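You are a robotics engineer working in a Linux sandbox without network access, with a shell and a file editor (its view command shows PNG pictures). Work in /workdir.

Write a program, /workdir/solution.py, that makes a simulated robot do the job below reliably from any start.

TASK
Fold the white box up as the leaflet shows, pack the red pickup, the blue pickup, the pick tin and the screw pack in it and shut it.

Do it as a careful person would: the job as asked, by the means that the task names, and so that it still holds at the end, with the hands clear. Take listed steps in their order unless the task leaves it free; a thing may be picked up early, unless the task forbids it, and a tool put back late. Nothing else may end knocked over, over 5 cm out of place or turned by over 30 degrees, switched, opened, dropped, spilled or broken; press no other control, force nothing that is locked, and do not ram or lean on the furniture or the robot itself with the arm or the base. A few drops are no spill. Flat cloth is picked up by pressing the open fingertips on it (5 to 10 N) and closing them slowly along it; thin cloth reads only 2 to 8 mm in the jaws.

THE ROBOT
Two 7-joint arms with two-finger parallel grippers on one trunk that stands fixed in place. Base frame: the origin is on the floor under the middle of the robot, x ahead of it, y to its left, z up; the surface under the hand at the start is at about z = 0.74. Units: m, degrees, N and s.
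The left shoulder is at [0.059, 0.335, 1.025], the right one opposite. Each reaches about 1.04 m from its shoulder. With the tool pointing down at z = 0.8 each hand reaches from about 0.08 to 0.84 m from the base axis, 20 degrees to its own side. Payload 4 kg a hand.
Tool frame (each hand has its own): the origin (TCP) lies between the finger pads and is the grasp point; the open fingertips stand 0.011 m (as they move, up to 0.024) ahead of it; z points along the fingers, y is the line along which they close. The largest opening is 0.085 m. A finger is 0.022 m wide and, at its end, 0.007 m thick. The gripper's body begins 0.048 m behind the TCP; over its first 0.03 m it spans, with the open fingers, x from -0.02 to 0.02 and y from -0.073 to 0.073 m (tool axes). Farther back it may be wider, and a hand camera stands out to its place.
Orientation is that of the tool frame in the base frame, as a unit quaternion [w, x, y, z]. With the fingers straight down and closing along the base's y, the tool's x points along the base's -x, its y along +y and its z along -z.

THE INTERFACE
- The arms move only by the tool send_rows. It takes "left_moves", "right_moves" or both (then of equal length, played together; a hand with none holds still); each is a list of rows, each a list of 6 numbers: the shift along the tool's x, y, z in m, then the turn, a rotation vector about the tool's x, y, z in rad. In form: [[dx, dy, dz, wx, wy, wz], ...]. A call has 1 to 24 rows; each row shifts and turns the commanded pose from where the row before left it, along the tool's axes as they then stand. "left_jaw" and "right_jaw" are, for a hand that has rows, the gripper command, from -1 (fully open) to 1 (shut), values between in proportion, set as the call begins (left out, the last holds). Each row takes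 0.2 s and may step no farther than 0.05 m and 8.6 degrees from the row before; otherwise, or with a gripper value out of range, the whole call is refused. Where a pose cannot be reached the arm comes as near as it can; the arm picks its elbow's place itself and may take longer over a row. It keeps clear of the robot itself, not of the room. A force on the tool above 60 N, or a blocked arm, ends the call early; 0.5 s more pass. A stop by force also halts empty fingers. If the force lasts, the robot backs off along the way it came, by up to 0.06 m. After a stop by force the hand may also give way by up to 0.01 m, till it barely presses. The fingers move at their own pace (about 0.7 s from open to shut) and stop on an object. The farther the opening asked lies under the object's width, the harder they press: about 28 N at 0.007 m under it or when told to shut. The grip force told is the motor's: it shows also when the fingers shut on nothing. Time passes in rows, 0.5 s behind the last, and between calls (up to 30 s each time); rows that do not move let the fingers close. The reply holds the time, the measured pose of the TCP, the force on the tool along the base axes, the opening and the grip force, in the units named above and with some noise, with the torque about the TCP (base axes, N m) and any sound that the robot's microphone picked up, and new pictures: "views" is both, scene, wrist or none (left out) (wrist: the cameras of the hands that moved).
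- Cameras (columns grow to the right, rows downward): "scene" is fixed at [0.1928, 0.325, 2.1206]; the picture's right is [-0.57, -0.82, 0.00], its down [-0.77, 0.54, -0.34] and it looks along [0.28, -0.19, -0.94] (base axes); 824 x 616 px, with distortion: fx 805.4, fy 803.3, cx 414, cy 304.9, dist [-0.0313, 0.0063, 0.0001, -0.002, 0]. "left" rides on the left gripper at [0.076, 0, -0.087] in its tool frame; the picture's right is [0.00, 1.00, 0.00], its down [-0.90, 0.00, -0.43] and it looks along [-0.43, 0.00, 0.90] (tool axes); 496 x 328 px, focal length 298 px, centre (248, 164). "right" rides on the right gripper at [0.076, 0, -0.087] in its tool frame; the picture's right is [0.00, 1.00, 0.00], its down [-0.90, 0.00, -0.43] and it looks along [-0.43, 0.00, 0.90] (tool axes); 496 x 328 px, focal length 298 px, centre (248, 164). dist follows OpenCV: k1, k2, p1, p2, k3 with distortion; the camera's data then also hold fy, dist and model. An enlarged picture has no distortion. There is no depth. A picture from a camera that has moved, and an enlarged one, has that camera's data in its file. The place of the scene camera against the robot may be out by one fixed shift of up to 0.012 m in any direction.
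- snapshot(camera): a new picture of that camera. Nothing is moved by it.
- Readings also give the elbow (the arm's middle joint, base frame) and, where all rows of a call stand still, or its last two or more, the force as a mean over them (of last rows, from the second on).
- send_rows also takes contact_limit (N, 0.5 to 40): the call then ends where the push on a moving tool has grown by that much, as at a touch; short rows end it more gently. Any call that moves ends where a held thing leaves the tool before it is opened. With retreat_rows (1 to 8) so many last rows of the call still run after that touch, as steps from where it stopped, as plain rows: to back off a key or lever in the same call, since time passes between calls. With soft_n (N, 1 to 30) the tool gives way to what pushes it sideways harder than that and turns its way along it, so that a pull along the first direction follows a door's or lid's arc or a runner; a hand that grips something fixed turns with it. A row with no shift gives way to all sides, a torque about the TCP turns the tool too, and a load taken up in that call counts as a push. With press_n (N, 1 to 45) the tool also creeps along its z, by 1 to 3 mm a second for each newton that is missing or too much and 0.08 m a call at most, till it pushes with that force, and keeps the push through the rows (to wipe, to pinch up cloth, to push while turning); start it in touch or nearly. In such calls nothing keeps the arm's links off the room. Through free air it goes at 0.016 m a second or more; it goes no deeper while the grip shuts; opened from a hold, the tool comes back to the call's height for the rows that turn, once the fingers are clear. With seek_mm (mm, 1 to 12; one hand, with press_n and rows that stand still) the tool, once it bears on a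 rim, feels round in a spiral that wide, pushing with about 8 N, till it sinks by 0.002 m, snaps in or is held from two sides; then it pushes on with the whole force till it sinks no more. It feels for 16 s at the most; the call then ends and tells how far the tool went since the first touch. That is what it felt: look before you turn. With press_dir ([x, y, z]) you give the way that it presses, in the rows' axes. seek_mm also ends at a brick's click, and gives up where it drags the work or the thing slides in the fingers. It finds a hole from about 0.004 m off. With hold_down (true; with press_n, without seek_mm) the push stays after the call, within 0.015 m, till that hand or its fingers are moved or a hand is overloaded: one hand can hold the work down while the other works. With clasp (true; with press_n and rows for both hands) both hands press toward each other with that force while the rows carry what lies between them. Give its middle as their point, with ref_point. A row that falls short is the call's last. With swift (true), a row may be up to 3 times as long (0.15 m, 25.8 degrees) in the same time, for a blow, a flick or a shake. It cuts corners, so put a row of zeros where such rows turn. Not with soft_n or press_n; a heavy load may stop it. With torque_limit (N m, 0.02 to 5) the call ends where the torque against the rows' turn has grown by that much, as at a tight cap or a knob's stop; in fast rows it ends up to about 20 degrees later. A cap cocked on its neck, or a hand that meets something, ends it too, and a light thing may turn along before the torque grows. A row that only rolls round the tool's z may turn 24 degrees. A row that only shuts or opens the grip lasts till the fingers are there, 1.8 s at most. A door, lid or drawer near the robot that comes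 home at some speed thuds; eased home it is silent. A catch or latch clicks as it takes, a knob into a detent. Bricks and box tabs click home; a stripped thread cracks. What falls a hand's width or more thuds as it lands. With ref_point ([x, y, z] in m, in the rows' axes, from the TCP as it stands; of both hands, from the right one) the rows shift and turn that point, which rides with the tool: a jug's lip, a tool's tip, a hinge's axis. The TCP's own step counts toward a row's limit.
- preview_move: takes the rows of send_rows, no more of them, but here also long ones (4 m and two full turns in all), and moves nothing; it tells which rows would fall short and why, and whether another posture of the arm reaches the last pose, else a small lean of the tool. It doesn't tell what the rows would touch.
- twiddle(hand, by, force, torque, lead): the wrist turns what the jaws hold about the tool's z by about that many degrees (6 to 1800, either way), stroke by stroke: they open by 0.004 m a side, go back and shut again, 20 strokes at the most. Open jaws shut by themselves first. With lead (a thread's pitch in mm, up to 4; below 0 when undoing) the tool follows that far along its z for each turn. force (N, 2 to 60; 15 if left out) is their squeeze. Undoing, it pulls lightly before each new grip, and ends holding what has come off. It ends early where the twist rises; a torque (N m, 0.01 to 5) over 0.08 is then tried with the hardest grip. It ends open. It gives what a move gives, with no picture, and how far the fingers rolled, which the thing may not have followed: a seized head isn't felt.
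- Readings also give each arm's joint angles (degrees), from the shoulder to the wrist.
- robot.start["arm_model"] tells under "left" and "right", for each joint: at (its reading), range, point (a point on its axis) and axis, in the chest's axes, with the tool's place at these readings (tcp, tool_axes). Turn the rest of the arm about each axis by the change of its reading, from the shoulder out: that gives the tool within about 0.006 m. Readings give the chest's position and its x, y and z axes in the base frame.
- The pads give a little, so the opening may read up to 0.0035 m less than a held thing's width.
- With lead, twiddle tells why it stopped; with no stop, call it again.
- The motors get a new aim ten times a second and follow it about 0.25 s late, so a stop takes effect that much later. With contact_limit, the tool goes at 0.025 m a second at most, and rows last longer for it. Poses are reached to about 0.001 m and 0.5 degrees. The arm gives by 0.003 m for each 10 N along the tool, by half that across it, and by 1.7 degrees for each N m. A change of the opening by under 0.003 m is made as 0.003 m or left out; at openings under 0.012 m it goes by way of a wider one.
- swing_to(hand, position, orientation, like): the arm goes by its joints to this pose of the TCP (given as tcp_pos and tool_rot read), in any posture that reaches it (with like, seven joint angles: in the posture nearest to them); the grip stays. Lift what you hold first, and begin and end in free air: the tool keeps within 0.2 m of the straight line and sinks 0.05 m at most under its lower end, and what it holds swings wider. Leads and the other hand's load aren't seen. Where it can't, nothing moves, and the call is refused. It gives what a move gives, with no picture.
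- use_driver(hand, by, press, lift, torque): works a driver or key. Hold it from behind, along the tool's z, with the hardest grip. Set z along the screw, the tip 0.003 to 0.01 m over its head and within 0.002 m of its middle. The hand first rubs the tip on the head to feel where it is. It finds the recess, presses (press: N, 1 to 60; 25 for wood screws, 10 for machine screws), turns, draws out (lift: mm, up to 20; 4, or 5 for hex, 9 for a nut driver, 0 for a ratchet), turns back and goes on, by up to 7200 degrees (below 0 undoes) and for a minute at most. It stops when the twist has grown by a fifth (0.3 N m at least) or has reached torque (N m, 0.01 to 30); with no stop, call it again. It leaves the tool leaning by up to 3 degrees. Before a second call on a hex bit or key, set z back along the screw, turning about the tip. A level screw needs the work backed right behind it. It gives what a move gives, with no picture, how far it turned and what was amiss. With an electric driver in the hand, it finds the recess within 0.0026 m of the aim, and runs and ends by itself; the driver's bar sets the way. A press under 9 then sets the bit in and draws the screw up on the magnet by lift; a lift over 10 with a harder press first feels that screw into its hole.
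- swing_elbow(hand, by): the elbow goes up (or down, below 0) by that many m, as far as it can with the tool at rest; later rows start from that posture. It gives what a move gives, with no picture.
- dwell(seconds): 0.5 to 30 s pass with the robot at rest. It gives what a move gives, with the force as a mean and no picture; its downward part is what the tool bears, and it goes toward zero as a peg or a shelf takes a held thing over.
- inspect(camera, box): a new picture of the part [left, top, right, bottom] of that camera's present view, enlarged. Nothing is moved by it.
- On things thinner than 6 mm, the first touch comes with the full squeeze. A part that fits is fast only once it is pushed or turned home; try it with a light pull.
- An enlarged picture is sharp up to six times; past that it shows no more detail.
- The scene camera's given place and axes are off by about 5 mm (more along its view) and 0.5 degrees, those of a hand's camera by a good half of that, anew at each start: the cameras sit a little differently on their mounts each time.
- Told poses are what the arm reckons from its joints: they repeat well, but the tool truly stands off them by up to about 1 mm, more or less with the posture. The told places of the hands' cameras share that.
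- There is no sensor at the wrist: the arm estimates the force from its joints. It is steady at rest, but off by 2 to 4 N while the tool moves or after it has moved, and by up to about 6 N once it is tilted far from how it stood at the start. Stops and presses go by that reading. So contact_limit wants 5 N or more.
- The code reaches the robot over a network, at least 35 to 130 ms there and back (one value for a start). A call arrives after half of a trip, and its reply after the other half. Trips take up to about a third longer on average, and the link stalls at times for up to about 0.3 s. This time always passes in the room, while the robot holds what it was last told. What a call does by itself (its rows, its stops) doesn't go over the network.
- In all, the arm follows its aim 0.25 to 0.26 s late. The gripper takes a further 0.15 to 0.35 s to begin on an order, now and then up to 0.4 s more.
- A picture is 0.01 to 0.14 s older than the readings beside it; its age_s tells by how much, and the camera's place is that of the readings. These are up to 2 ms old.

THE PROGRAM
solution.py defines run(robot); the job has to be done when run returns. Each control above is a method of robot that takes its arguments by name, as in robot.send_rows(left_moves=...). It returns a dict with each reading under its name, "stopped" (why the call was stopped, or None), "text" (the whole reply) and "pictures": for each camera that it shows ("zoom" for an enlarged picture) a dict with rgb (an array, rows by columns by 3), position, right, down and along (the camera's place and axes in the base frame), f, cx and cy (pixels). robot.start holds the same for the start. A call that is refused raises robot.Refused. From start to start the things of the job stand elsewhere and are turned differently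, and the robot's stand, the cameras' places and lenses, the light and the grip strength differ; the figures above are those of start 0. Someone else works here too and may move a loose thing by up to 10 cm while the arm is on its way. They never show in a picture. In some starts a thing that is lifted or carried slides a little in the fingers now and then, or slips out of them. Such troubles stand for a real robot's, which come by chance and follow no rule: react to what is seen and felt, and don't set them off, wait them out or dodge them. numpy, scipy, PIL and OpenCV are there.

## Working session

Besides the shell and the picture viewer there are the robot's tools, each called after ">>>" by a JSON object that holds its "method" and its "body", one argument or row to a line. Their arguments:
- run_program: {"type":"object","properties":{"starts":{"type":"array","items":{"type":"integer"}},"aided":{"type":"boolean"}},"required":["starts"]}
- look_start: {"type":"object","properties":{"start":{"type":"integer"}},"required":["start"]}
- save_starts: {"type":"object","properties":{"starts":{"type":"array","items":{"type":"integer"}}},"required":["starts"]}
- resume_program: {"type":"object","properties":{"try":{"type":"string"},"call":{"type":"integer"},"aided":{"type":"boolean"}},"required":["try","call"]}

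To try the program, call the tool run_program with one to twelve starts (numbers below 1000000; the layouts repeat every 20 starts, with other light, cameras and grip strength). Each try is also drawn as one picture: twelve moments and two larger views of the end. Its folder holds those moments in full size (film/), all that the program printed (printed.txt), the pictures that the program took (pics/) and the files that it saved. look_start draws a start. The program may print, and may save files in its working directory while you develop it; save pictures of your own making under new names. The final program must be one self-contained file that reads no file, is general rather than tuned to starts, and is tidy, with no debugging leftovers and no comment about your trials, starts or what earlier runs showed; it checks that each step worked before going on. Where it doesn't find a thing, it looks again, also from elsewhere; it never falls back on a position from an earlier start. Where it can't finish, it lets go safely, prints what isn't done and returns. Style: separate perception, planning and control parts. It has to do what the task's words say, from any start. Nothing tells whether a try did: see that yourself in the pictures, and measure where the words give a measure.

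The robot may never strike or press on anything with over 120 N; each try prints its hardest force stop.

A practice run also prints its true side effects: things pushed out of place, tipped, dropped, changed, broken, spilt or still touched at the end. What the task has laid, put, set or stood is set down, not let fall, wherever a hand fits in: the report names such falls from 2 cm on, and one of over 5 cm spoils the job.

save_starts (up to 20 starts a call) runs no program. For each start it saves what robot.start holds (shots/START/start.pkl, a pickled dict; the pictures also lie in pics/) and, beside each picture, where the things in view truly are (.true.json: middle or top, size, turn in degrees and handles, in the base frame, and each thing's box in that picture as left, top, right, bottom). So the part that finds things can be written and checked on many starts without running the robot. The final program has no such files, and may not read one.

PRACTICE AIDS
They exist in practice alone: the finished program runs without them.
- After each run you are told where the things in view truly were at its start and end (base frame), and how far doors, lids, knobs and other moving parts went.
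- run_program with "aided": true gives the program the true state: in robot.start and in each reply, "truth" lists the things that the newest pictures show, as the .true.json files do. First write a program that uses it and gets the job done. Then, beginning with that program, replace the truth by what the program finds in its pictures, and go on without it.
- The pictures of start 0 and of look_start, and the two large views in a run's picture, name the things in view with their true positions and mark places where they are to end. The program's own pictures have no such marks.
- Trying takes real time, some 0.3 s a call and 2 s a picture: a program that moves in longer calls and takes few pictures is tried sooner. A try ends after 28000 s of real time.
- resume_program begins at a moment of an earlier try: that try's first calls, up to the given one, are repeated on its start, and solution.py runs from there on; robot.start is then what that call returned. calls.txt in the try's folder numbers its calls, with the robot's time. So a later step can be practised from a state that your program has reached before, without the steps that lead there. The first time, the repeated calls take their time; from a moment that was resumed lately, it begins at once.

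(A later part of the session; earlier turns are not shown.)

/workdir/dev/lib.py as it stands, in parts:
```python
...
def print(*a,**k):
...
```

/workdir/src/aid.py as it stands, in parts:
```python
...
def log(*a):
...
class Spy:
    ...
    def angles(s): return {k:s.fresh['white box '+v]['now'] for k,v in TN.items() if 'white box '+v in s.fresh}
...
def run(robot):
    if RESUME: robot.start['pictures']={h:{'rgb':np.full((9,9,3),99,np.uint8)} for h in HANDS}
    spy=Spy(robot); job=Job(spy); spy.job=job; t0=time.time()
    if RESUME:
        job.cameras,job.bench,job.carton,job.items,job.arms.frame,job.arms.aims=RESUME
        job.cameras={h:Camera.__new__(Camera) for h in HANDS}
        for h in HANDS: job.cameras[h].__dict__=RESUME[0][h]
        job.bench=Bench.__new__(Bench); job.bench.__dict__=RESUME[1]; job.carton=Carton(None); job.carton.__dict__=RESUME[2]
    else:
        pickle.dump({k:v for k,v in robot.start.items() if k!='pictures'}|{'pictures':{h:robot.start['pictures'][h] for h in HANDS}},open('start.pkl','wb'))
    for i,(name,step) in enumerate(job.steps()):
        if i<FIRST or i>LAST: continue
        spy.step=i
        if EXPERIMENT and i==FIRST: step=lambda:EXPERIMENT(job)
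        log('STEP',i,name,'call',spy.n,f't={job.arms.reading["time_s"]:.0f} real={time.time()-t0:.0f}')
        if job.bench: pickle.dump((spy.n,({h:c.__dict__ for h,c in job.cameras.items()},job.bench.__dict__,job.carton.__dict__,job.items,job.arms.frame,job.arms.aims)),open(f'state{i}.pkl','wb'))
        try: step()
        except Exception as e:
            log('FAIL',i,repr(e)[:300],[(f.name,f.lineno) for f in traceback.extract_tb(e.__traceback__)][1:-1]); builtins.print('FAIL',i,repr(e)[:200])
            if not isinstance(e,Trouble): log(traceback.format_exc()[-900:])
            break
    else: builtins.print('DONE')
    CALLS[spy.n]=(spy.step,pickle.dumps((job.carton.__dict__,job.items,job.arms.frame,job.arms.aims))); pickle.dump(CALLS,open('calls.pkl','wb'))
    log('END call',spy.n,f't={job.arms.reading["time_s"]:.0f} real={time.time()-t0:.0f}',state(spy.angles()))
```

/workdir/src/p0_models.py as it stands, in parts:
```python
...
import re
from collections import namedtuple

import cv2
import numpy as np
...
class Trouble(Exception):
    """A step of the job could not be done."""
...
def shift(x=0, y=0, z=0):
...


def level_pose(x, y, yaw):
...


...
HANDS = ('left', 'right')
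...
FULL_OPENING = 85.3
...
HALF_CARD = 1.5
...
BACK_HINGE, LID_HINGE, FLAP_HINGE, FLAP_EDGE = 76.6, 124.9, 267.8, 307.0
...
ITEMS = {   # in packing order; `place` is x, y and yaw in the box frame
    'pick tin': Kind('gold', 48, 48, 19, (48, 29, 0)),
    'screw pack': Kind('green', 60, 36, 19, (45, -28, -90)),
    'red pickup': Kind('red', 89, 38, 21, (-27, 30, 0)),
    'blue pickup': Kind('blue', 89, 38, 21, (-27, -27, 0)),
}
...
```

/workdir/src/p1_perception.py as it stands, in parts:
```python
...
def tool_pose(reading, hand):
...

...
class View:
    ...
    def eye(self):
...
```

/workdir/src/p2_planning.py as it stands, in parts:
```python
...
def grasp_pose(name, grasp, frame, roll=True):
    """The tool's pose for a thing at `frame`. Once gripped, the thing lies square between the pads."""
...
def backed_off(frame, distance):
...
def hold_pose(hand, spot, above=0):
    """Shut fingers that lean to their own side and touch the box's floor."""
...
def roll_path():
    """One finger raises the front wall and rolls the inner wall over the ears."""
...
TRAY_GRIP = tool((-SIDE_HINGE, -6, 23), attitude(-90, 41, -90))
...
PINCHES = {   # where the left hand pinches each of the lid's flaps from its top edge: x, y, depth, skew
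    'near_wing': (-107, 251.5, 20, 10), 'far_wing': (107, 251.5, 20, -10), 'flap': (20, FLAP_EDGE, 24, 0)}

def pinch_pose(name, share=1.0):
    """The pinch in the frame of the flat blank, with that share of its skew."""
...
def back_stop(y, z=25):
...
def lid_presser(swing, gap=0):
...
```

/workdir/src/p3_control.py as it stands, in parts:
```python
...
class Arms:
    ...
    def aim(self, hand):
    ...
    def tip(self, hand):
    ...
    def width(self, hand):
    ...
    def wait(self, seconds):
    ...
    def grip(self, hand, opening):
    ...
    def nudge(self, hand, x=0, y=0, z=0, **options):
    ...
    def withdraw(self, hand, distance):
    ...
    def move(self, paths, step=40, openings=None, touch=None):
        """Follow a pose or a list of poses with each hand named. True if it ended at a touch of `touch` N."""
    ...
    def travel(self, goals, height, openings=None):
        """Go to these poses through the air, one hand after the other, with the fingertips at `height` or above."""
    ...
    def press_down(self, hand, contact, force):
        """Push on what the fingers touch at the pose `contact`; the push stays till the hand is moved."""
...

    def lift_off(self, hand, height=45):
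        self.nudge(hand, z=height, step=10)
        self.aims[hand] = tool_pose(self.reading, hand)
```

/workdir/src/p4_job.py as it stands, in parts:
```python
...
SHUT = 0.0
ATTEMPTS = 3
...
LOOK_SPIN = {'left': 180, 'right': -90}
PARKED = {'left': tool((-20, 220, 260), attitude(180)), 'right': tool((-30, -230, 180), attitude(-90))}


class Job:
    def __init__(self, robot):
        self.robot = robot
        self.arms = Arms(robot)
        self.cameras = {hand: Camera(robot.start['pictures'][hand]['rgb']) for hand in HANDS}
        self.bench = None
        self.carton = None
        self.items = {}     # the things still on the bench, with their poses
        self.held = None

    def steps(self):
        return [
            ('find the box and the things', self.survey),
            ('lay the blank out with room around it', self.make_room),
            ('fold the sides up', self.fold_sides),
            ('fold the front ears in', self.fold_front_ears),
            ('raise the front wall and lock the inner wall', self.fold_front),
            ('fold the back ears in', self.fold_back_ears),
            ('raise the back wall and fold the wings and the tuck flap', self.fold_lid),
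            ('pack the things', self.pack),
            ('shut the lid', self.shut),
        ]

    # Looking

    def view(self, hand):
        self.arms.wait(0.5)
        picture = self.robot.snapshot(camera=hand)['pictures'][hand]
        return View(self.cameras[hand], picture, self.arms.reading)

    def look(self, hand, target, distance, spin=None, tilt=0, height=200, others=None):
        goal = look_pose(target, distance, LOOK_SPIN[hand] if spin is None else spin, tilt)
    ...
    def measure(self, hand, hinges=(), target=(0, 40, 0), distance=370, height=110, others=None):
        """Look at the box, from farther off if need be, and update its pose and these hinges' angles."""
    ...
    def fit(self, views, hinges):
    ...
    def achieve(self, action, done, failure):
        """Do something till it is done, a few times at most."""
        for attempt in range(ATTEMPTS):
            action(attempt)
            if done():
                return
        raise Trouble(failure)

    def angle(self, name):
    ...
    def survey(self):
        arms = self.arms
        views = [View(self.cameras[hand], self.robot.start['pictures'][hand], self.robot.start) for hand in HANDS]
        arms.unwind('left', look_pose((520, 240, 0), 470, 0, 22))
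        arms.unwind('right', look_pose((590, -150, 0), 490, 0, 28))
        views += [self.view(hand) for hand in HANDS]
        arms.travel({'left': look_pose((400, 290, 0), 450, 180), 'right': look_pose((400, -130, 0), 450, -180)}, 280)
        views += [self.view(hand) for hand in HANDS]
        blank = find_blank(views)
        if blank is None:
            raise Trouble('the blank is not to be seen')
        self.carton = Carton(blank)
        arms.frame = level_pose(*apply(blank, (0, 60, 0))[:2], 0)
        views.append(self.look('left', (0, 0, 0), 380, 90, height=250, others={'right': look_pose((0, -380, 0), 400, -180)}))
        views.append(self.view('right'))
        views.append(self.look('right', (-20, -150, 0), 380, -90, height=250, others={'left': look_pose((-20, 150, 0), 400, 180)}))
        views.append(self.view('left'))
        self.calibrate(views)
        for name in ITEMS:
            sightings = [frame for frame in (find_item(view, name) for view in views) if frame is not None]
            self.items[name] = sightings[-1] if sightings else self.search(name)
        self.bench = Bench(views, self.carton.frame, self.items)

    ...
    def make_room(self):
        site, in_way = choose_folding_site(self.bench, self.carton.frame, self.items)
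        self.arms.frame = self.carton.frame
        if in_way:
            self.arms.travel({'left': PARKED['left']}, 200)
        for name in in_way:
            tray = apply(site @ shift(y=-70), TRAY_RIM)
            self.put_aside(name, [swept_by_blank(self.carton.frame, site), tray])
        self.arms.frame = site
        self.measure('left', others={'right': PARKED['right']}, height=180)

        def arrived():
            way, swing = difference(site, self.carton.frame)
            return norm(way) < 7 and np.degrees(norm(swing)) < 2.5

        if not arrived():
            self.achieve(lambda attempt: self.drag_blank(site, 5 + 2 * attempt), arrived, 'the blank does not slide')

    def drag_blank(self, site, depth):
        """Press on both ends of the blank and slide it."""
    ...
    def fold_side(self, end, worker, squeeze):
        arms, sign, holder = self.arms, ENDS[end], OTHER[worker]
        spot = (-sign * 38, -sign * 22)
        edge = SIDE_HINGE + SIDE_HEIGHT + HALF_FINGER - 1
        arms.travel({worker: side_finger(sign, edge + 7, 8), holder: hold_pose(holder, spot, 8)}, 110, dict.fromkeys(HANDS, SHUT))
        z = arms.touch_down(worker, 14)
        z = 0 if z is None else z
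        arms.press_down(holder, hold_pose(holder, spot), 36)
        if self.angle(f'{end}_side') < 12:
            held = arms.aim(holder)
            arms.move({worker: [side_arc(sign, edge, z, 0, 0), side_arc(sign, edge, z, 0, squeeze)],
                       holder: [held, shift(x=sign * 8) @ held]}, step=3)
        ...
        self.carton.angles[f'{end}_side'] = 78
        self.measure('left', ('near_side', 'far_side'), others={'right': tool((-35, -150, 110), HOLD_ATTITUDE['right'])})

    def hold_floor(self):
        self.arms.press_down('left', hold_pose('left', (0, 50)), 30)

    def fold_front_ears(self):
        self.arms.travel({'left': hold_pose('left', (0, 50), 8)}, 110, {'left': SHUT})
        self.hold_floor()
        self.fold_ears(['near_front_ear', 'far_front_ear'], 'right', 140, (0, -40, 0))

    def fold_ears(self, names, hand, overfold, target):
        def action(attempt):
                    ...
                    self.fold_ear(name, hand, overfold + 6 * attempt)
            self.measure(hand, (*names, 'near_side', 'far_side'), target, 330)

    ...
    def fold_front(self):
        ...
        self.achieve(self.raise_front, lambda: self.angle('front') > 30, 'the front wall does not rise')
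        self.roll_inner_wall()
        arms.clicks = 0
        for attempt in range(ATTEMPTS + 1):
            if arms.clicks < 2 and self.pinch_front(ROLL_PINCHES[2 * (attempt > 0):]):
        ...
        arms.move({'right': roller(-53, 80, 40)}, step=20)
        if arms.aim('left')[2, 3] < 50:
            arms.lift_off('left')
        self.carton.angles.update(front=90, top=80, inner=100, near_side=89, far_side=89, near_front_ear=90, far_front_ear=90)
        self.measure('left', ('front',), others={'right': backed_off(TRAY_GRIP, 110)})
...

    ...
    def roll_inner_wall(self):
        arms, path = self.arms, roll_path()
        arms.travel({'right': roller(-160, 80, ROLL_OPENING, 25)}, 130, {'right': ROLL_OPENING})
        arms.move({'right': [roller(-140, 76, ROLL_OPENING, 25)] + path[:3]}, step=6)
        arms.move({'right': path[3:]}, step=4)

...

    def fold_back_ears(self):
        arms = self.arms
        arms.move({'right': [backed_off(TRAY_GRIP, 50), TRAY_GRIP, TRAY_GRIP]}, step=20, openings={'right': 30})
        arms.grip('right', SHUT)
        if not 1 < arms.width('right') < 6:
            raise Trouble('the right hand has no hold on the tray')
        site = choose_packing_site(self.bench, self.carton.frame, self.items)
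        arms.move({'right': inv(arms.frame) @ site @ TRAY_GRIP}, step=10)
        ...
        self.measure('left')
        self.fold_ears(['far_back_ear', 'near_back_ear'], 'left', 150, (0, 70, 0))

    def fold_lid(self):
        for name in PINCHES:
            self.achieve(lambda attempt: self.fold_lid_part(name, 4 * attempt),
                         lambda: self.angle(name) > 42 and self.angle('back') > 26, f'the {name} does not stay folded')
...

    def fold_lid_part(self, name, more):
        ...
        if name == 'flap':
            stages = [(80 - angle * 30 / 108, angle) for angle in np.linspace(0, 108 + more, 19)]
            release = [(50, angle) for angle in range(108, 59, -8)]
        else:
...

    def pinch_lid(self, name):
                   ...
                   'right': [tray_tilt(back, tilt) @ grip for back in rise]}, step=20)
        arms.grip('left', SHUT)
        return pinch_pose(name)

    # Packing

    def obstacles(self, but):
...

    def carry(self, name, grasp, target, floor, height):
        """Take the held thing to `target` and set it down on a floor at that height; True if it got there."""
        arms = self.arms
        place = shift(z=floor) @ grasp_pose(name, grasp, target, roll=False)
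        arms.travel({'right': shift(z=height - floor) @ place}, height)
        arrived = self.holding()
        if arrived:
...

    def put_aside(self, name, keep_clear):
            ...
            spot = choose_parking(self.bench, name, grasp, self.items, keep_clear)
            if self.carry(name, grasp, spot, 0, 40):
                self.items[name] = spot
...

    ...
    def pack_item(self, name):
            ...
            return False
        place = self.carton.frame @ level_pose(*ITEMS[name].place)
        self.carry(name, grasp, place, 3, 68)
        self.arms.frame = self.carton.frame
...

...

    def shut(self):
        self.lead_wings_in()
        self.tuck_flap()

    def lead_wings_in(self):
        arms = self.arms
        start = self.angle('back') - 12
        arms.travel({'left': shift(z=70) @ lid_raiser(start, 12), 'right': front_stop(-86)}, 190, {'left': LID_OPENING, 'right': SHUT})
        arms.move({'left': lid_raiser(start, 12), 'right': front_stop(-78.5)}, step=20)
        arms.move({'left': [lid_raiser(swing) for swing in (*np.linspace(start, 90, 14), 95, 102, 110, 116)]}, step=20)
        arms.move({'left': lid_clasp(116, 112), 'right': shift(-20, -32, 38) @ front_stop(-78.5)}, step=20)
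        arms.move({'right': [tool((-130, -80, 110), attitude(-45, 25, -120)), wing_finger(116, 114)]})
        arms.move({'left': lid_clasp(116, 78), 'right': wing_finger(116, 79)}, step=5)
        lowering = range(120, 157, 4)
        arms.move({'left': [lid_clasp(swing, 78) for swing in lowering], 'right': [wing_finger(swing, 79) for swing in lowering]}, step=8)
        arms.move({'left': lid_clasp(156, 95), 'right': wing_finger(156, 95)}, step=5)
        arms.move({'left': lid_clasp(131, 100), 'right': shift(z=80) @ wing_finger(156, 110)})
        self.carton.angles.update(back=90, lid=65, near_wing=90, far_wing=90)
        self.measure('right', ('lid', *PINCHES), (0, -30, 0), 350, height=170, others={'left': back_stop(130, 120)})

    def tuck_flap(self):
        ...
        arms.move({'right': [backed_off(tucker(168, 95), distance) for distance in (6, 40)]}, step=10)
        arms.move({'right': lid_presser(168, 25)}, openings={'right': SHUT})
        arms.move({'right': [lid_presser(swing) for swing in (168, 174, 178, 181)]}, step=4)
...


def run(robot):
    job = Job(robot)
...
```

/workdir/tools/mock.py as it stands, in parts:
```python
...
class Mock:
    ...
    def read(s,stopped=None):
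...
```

View /tmp/a.jpg

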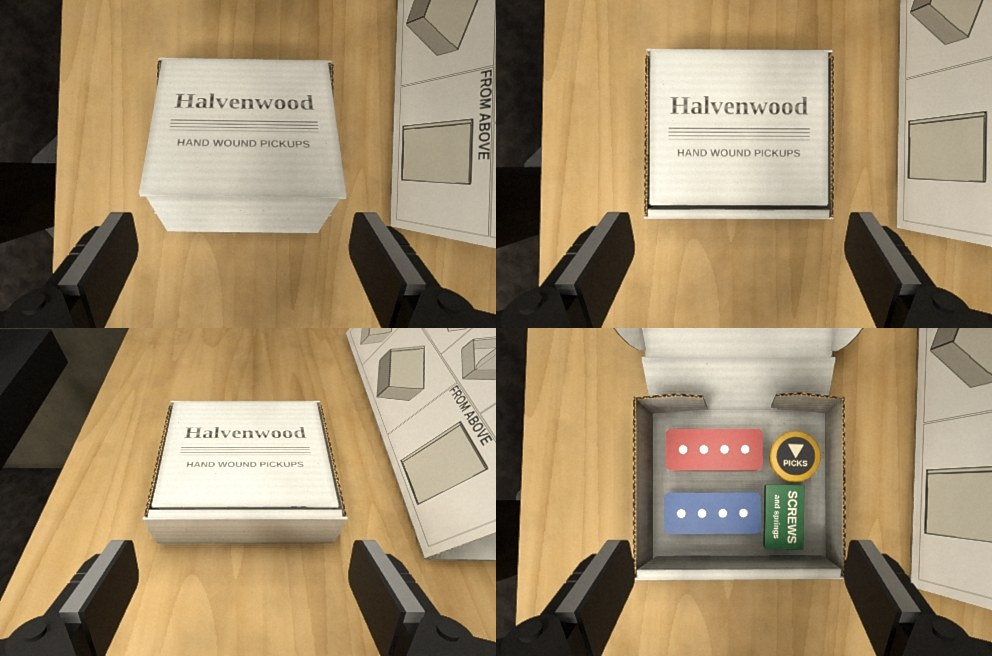

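```bash
cd /workdir; python3 - <<'E'
p='src/p2_planning.py'; s=open(p).read()
s=s.replace("'flap': (20, FLAP_EDGE, 24, 0)}","'flap': (45, FLAP_EDGE, 24, 0)}")
open(p,'w').write(s)
p='src/p4_job.py'; s=open(p).read()
def rep(a,b,n=1):
    global s
    assert s.count(a)>=1,a
    s=s.replace(a,b)
rep("stages = [(80 - angle * 30 / 108, angle) for angle in np.linspace(0, 108 + more, 19)]","stages = [(80 - angle * 35 / 108, angle) for angle in np.linspace(0, 108 + more, 19)]")
rep("release = [(50, angle) for angle in range(108, 59, -8)]","release = [(45, angle) for angle in range(108, 59, -8)]")
rep('''        """Do something till it is done, a few times at most."""
        for attempt in range(ATTEMPTS):
            action(attempt)
            if done():
                return
        raise Trouble(failure)
''','''        """Do something till it is done, a few times at most."""
        for attempt in range(ATTEMPTS):
            if not done():
                action(attempt)
        if not done():
            raise Trouble(failure)
''')
rep('''        if not arrived():
            self.achieve(lambda attempt: self.drag_blank(site, 5 + 2 * attempt), arrived, 'the blank does not slide')
''','''        self.achieve(lambda attempt: self.drag_blank(site, 5 + 2 * attempt), arrived, 'the blank does not slide')
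''')
a=s.index("    def shut(self):"); b=s.index("    def lead_wings_in")
s=s[:a]+'''    def shut(self):
        self.achieve(self.lower_lid, lambda: self.lid_swing() > 175 and min(map(self.angle, PINCHES)) > 45,
                     'the lid does not stay shut')

    def lid_swing(self):
        return self.angle('back') + self.angle('lid')

    def lower_lid(self, attempt):
        if self.lid_swing() < 140:
            self.lead_wings_in()
        if self.lid_swing() > 140:
            if self.lid_swing() < 165:
                self.tuck_flap()
            self.press_lid(181 + 2 * attempt)

'''+s[b:]
rep('''        self.measure('right', ('lid', *PINCHES), (0, -30, 0), 350, height=170, others={'left': back_stop(130, 120)})''',
'''        self.measure('right', ('back', 'lid', *PINCHES), (0, -30, 0), 350, height=170, others={'left': back_stop(130, 120)})''')
a=s.index("        arms.move({'right': lid_presser(168, 25)}, openings"); b=s.index("def run(robot):")
s=s[:a]+'''
    def press_lid(self, swing):
        arms = self.arms
        arms.travel({'right': lid_presser(168, 25)}, 100, {'right': SHUT})
        arms.move({'right': [lid_presser(angle) for angle in (168, 174, 178, swing)]}, step=4)
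        arms.wait(2)
        arms.move({'right': lid_presser(swing, 80), 'left': back_stop(130, 120)}, step=20)
        self.carton.angles.update(back=88, lid=92, near_wing=88, far_wing=88, flap=87)
        hinges = ('lid', *PINCHES)
        above = self.measure('right', hinges, (0, -30, 0), 330, height=150, others={'left': PARKED['left']})
        self.fit([above, self.look('right', (0, -40, 30), 300, tilt=-35, height=150)], hinges)

    # When a step goes wrong

    def let_go(self):
        """Put back what is carried, open the fingers, and take both hands up and away."""
        arms = self.arms
        arms.frame = np.eye(4)
        if self.held:
            with suppress(Trouble, self.robot.Refused):
                name, grasp = self.held
                self.carry(name, grasp, grasp.item, 68)
        for hand in sorted(HANDS, key=lambda hand: -arms.tip(hand)[2]):
            with suppress(Trouble, self.robot.Refused):
                if arms.width(hand) > 1:
                    arms.grip(hand, min(arms.width(hand) + 20, FULL_OPENING))
                if arms.tip(hand)[2] < 180:
                    arms.withdraw(hand, 50)
                    arms.nudge(hand, z=max(0, 200 - arms.tip(hand)[2]), step=25)
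        self.held = None

    def take_stock(self, hinges):
        self.arms.frame = self.carton.frame
        self.measure('left', hinges, distance=430, height=230, others={'right': PARKED['right']})

    def perform(self, step):
        """Do a step; if it goes wrong, look how the box stands and try once more."""
        try:
            step.action()
        except (Trouble, self.robot.Refused) as trouble:
            print(f'Trying again to {step.name}: {trouble}.')
            self.let_go()
            if self.bench is not None:
                self.take_stock(step.hinges)
            step.action()


def run(robot):
    job = Job(robot)
    steps = job.steps()
    for index, step in enumerate(steps):
        try:
            job.perform(step)
        except (Trouble, robot.Refused) as trouble:
            job.let_go()
            print(f'Stopped: {trouble}. Not done:', '; '.join(step.name for step in steps[index:]))
            return
    print('The box is folded, packed and shut.')
'''
a=s.index("    def steps(self):"); b=s.index("    # Looking")
s=s[:a]+'''    def steps(self):
        return [
            Step('find the box and the things', self.survey, ()),
            Step('lay the blank out with room around it', self.make_room, ()),
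            Step('fold the sides up', self.fold_sides, SIDES),
            Step('fold the front ears in', self.fold_front_ears, FRONT_EARS),
            Step('raise the front wall and lock the inner wall', self.fold_front, ('front', 'top', 'inner')),
            Step('fold the back ears in', self.fold_back_ears, BACK_EARS),
            Step('raise the back wall and fold the wings and the tuck flap', self.fold_lid, ('back', *PINCHES)),
            Step('pack the things', self.pack, ('back',)),
            Step('shut the lid', self.shut, ('back', 'lid', *PINCHES)),
        ]

'''+s[b:]
rep('''PARKED = {''','''SIDES = ('near_side', 'far_side')
FRONT_EARS = ('near_front_ear', 'far_front_ear')
BACK_EARS = ('far_back_ear', 'near_back_ear')
PARKED = {''')
rep('''

class Job:''','''
Step = namedtuple('Step', 'name action hinges')


class Job:''')
rep("self.measure('left', ('near_side', 'far_side'), others","self.measure('left', SIDES, others")
rep("self.fold_ears(['near_front_ear', 'far_front_ear'],","self.fold_ears(FRONT_EARS,")
rep("(*names, 'near_side', 'far_side')","names + SIDES")
rep("self.fold_ears(['far_back_ear', 'near_back_ear'],","self.fold_ears(BACK_EARS,")
# holder and tray grip are taken up afresh where a step begins without them
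rep('''    def hold_floor(self):
        self.arms.press_down('left', hold_pose('left', (0, 50)), 30)

    def fold_front_ears(self):
        self.arms.travel({'left': hold_pose('left', (0, 50), 8)}, 110, {'left': SHUT})
        self.hold_floor()
''','''    def hold_floor(self):
        if self.arms.tip('left')[2] > 20:
            self.arms.travel({'left': hold_pose('left', (0, 50), 8)}, 110, {'left': SHUT})
        self.arms.press_down('left', hold_pose('left', (0, 50)), 30)

    def fold_front_ears(self):
        self.hold_floor()
''')
rep('''        self.roll_inner_wall()
        arms.clicks = 0
''','''        if self.angle('front') > 80:
            return
        arms.clicks = 0
        self.roll_inner_wall()
''')
rep('''        arms, path = self.arms, roll_path()
''','''        arms, path = self.arms, roll_path()
        self.hold_floor()
''')
rep("        if arms.aim('left')[2, 3] < 50:\n            arms.lift_off('left')\n        self.carton","        arms.lift_off('left')\n        self.carton")
rep("            if arms.aim('left')[2, 3] < 50:\n                arms.lift_off('left')\n","            arms.lift_off('left')\n")
rep('''    def fold_back_ears(self):
        arms = self.arms
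        arms.move({'right': [backed_off(TRAY_GRIP, 50), TRAY_GRIP, TRAY_GRIP]}, step=20, openings={'right': 30})
        arms.grip('right', SHUT)
        if not 1 < arms.width('right') < 6:
            raise Trouble('the right hand has no hold on the tray')
''','''    def grip_tray(self):
        arms = self.arms
        if arms.tip('right')[2] > 40:
            arms.travel({'right': backed_off(TRAY_GRIP, 80)}, 100, {'right': 30})
            arms.move({'right': TRAY_GRIP}, step=20)
            arms.grip('right', SHUT)
        if not 1 < arms.width('right') < 6:
            raise Trouble('the right hand has no hold on the tray')

    def fold_back_ears(self):
        arms = self.arms
        self.grip_tray()
''')
rep('''    def fold_lid(self):
''','''    def fold_lid(self):
        self.grip_tray()
''')
rep('''        arms.grip('left', SHUT)
        return pinch_pose(name)
''','''        arms.grip('left', SHUT)
        if not 1 < arms.width('left') < 6:
            raise Trouble('the left hand has no hold on the lid')
        return pinch_pose(name)
''')
rep('''    def carry(self, name, grasp, target, floor, height):
        """Take the held thing to `target` and set it down on a floor at that height; True if it got there."""
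        arms = self.arms
        place = shift(z=floor) @ grasp_pose(name, grasp, target, roll=False)
        arms.travel({'right': shift(z=height - floor) @ place}, height)
''','''    def carry(self, name, grasp, target, height):
        """Take the held thing to `target` at that height and set it down; True if it got there."""
        arms = self.arms
        place = grasp_pose(name, grasp, target, roll=False)
        arms.travel({'right': shift(z=height - target[2, 3]) @ place}, height)
''')
rep("self.carry(name, grasp, spot, 0, 40)","self.carry(name, grasp, spot, 40)")
rep('''        place = self.carton.frame @ level_pose(*ITEMS[name].place)
        self.carry(name, grasp, place, 3, 68)''','''        place = self.carton.frame @ shift(z=2 * HALF_CARD) @ level_pose(*ITEMS[name].place)
        self.carry(name, grasp, place, 68)''')
rep("        for name in ITEMS:\n            for _ in range(ATTEMPTS + 1):","        for name in list(self.items):\n            for _ in range(ATTEMPTS + 1):")
open(p,'w').write(s)
p='src/p3_control.py'; s=open(p).read()
rep('''    def lift_off(self, hand, height=45):
        self.nudge(hand, z=height, step=10)
        self.aims[hand] = tool_pose(self.reading, hand)
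''','''    def lift_off(self, hand):
        """Take a hand that presses on the box's floor off it."""
        if self.tip(hand)[2] < 20:
            self.nudge(hand, z=45, step=10)
            self.aims[hand] = tool_pose(self.reading, hand)
''')
open(p,'w').write(s)
p='src/p0_models.py'; s=open(p).read()
rep("from collections import namedtuple\n","from collections import namedtuple\nfrom contextlib import suppress\n")
open(p,'w').write(s)
p='src/aid.py'; s=open(p).read()
rep("for i,(name,step) in enumerate(job.steps()):","for i,st in enumerate(job.steps()):\n        name=st.name; step=lambda:job.perform(st)")
rep("            if not isinstance(e,Trouble): log(traceback.format_exc()[-900:])\n","            if not isinstance(e,Trouble): log(traceback.format_exc()[-900:])\n            elif not EXPERIMENT: job.let_go()\n")
rep("def run(robot):","""def print(*a): builtins.print(*a); log('SAY',*a,[(f.name,f.lineno) for f in traceback.extract_tb(sys.exc_info()[2])][1:-1] if sys.exc_info()[2] else '')
def run(robot):""")
open(p,'w').write(s)
E
./mk; cat tools/mock.py | head -70; timeout 500 python3 tools/mock.py 2 6 2>&1 | tail -20
```

```text
"""dry run: kinematic robot, pictures faked from the start's scene picture; prints reach / hand gap problems"""
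import sys,pickle,json,os,numpy as np,cv2
sys.path.insert(0,'/workdir/tools'); from rect import proj
os.chdir('/tmp'); G={}; exec(open('/workdir/solution.py').read(),G); globals().update({k:v for k,v in G.items() if k not in('__name__',)})
class Mock:
    class Refused(Exception): pass
    def __init__(s,i):
        s.start=pickle.load(open(f'/workdir/shots/{i}/start.pkl','rb')); s.D={}; s.i=i
        for c in('scene','left','right'): s.D.update({t['name']:t for t in json.load(open(f'/workdir/shots/{i}/pics/000_{c}.true.json'))['things']})
        s.P={h:tool_pose(s.start,h) for h in HANDS}; s.w={h:85.3 for h in HANDS}; s.t=0; s.q={h:s.start[h+'_joint angles'] for h in HANDS}; s.bad={}; s.rows=0; s.gap={}
    def read(s,stopped=None):
        r=dict(stopped=stopped,text='heard: click, click',time_s=s.t)
        for h in HANDS:
            q=Rotation.from_matrix(s.P[h][:3,:3]).as_quat()
            r.update({h+'_tool_rot':[q[3],*q[:3]],h+'_tcp_pos':(s.P[h][:3,3]+(0,0,740))/1000,h+'_width':max(s.w[h],3)/1000,h+'_wrist_force':np.array([0,0,20.]),h+'_finger_force':10,h+'_joint angles':s.q[h],h+'_elbow':[0]*3})
        return r
    def dwell(s,seconds): s.t+=seconds; return s.read()
    def send_rows(s,**k):
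        n=len(k.get('left_moves') or k['right_moves']); assert n<=24; s.t+=.2*n+.5; s.rows+=n
        for i in range(n):
            for h in HANDS:
                if h+'_jaw' in k: s.w[h]=(1-k[h+'_jaw'])*42.65
                if h+'_moves' in k:
                    r=np.array(k[h+'_moves'][i]); assert norm(r[:3])<=.05 and norm(r[3:])<=np.radians(8.6),r
                    s.P[h]=s.P[h]@pose(Rotation.from_rotvec(r[3:]).as_matrix(),r[:3]*1000); d=stretch(h,s.P[h])
                    if not 255<d<725: key=caller()+h[0]; s.bad[key]=round(d) if key not in s.bad or abs(d-490)>abs(s.bad[key]-490) else s.bad[key]
        g=hand_gap(s.P['left'],s.w['left'],s.P['right'],s.w['right'])
        if g<10: s.gap[caller()]=round(g)
        return s.read()
    def swing_to(s,hand,position,orientation,like):
        s.P[hand]=tool_pose({hand+'_tool_rot':orientation,hand+'_tcp_pos':position},hand); s.q[hand]=like; s.t+=2
        w,r=difference(ArmModel(s.start,hand).tool_at(np.array(like)),s.P[hand])
        if norm(w)>2 or norm(r)>.01 or abs(like[2])>20: s.bad[caller()+'swing']=np.round(like)
        return s.read()
    def snapshot(s,camera): return {'pictures':{camera:s.start['pictures'][camera]}}
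def fake(m):
    if os.path.exists(f'/workdir/dev/map{m.i}.pkl'):
        blank,items,d=pickle.load(open(f'/workdir/dev/map{m.i}.pkl','rb')); bench=Bench.__new__(Bench); bench.__dict__=d; return blank,items,bench
    b=m.D['white box']; blank=level_pose(b['centre'][0]*1e3,b['centre'][1]*1e3,b['yaw'])
    items={n:level_pose(m.D[n]['centre'][0]*1e3,m.D[n]['centre'][1]*1e3,m.D[n]['yaw']) for n in ITEMS}
    bench=Bench.__new__(Bench); x,y=BENCH.points[...,0],BENCH.points[...,1]
    bench.front,bench.wall=fr,wl=[(345,710),(285,750),(345,645),(345,575),(245,530),(395,750),(195,630),(345,700),(360,685),(305,680),(295,630),(400,630),(300,585),(300,695),(335,680),(355,710),(305,535),(345,645),(220,620),(240,680)][m.i]
    tall=BENCH.drawn([patch(fr+385,fr+580,wl-650,wl-230)])|(y>wl); small=[patch(fr+155,fr+315,wl-1100,wl-905)]
    bench.room=BENCH.distance(tall|BENCH.drawn(small)); bench.headroom=BENCH.distance(tall)
    return blank,items,bench
for i in map(int,sys.argv[1:]):
    m=Mock(i); blank,items,bench=fake(m); J=[]; out=[]
    G['log']=lambda *a:out.append(' '.join(map(str,a))) if a[0] in('  PLAN','FAIL','  GAP') or 'Trace' in str(a[0]) else None
    Job.view=lambda s,h:(J.append(s),None)[1]; Job.fit=lambda *a:True; Job.calibrate=lambda *a:None
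    G['shows_in_box']=lambda *a:True; G['find_blank']=lambda v:blank; G['find_item']=lambda v,n,near=None,r=0:(J[0].items.get(n,items[n])).copy(); B0=G['Bench']; G['Bench']=lambda *a:bench
    G['builtins']=type('B',(),{'print':staticmethod(lambda *a,**k:None)})
    G['run'](m); G['Bench']=B0
    print(i,f't={m.t:.0f}',re.sub(r'\.\d|_site|front .*?wall \d+','',' ; '.join(o.replace('  PLAN choose_','') for o in out)),m.bad,m.gap if i==int(sys.argv[1]) else '')
```

```bash
cd /workdir; time (timeout 300 python3 tools/mock.py 2 2>&1 | tail -20)
```

```text
real	0m8.618s
user	0m8.563s
sys	0m0.104s
```

```bash
cd /workdir; sed -i "s/if k not in('__name__',)/if k not in('__name__','print')/; s/a\[0\] in('  PLAN','FAIL','  GAP')/a[0] in('  PLAN','FAIL','  GAP','SAY')/" tools/mock.py; timeout 300 python3 tools/mock.py 2 6 0 2>&1 | tail -20
```

```text
2 t=560 folding [502 155 0] [] from [502 145 -2]  ; packing [472 115 0] {} {'fold_side:1500': 4}
6 t=578 folding [394 268 0] [] from [358 238 -27]  ; packing [394 208 0] ; parking [492 16 -114] {} 
0 t=594 folding [558 211 0] ['blue pickup'] from [558 231 -12]  ; parking [648 -56 -60] ; packing [478 121 0] ; parking [708 -140 -122] {} 
```

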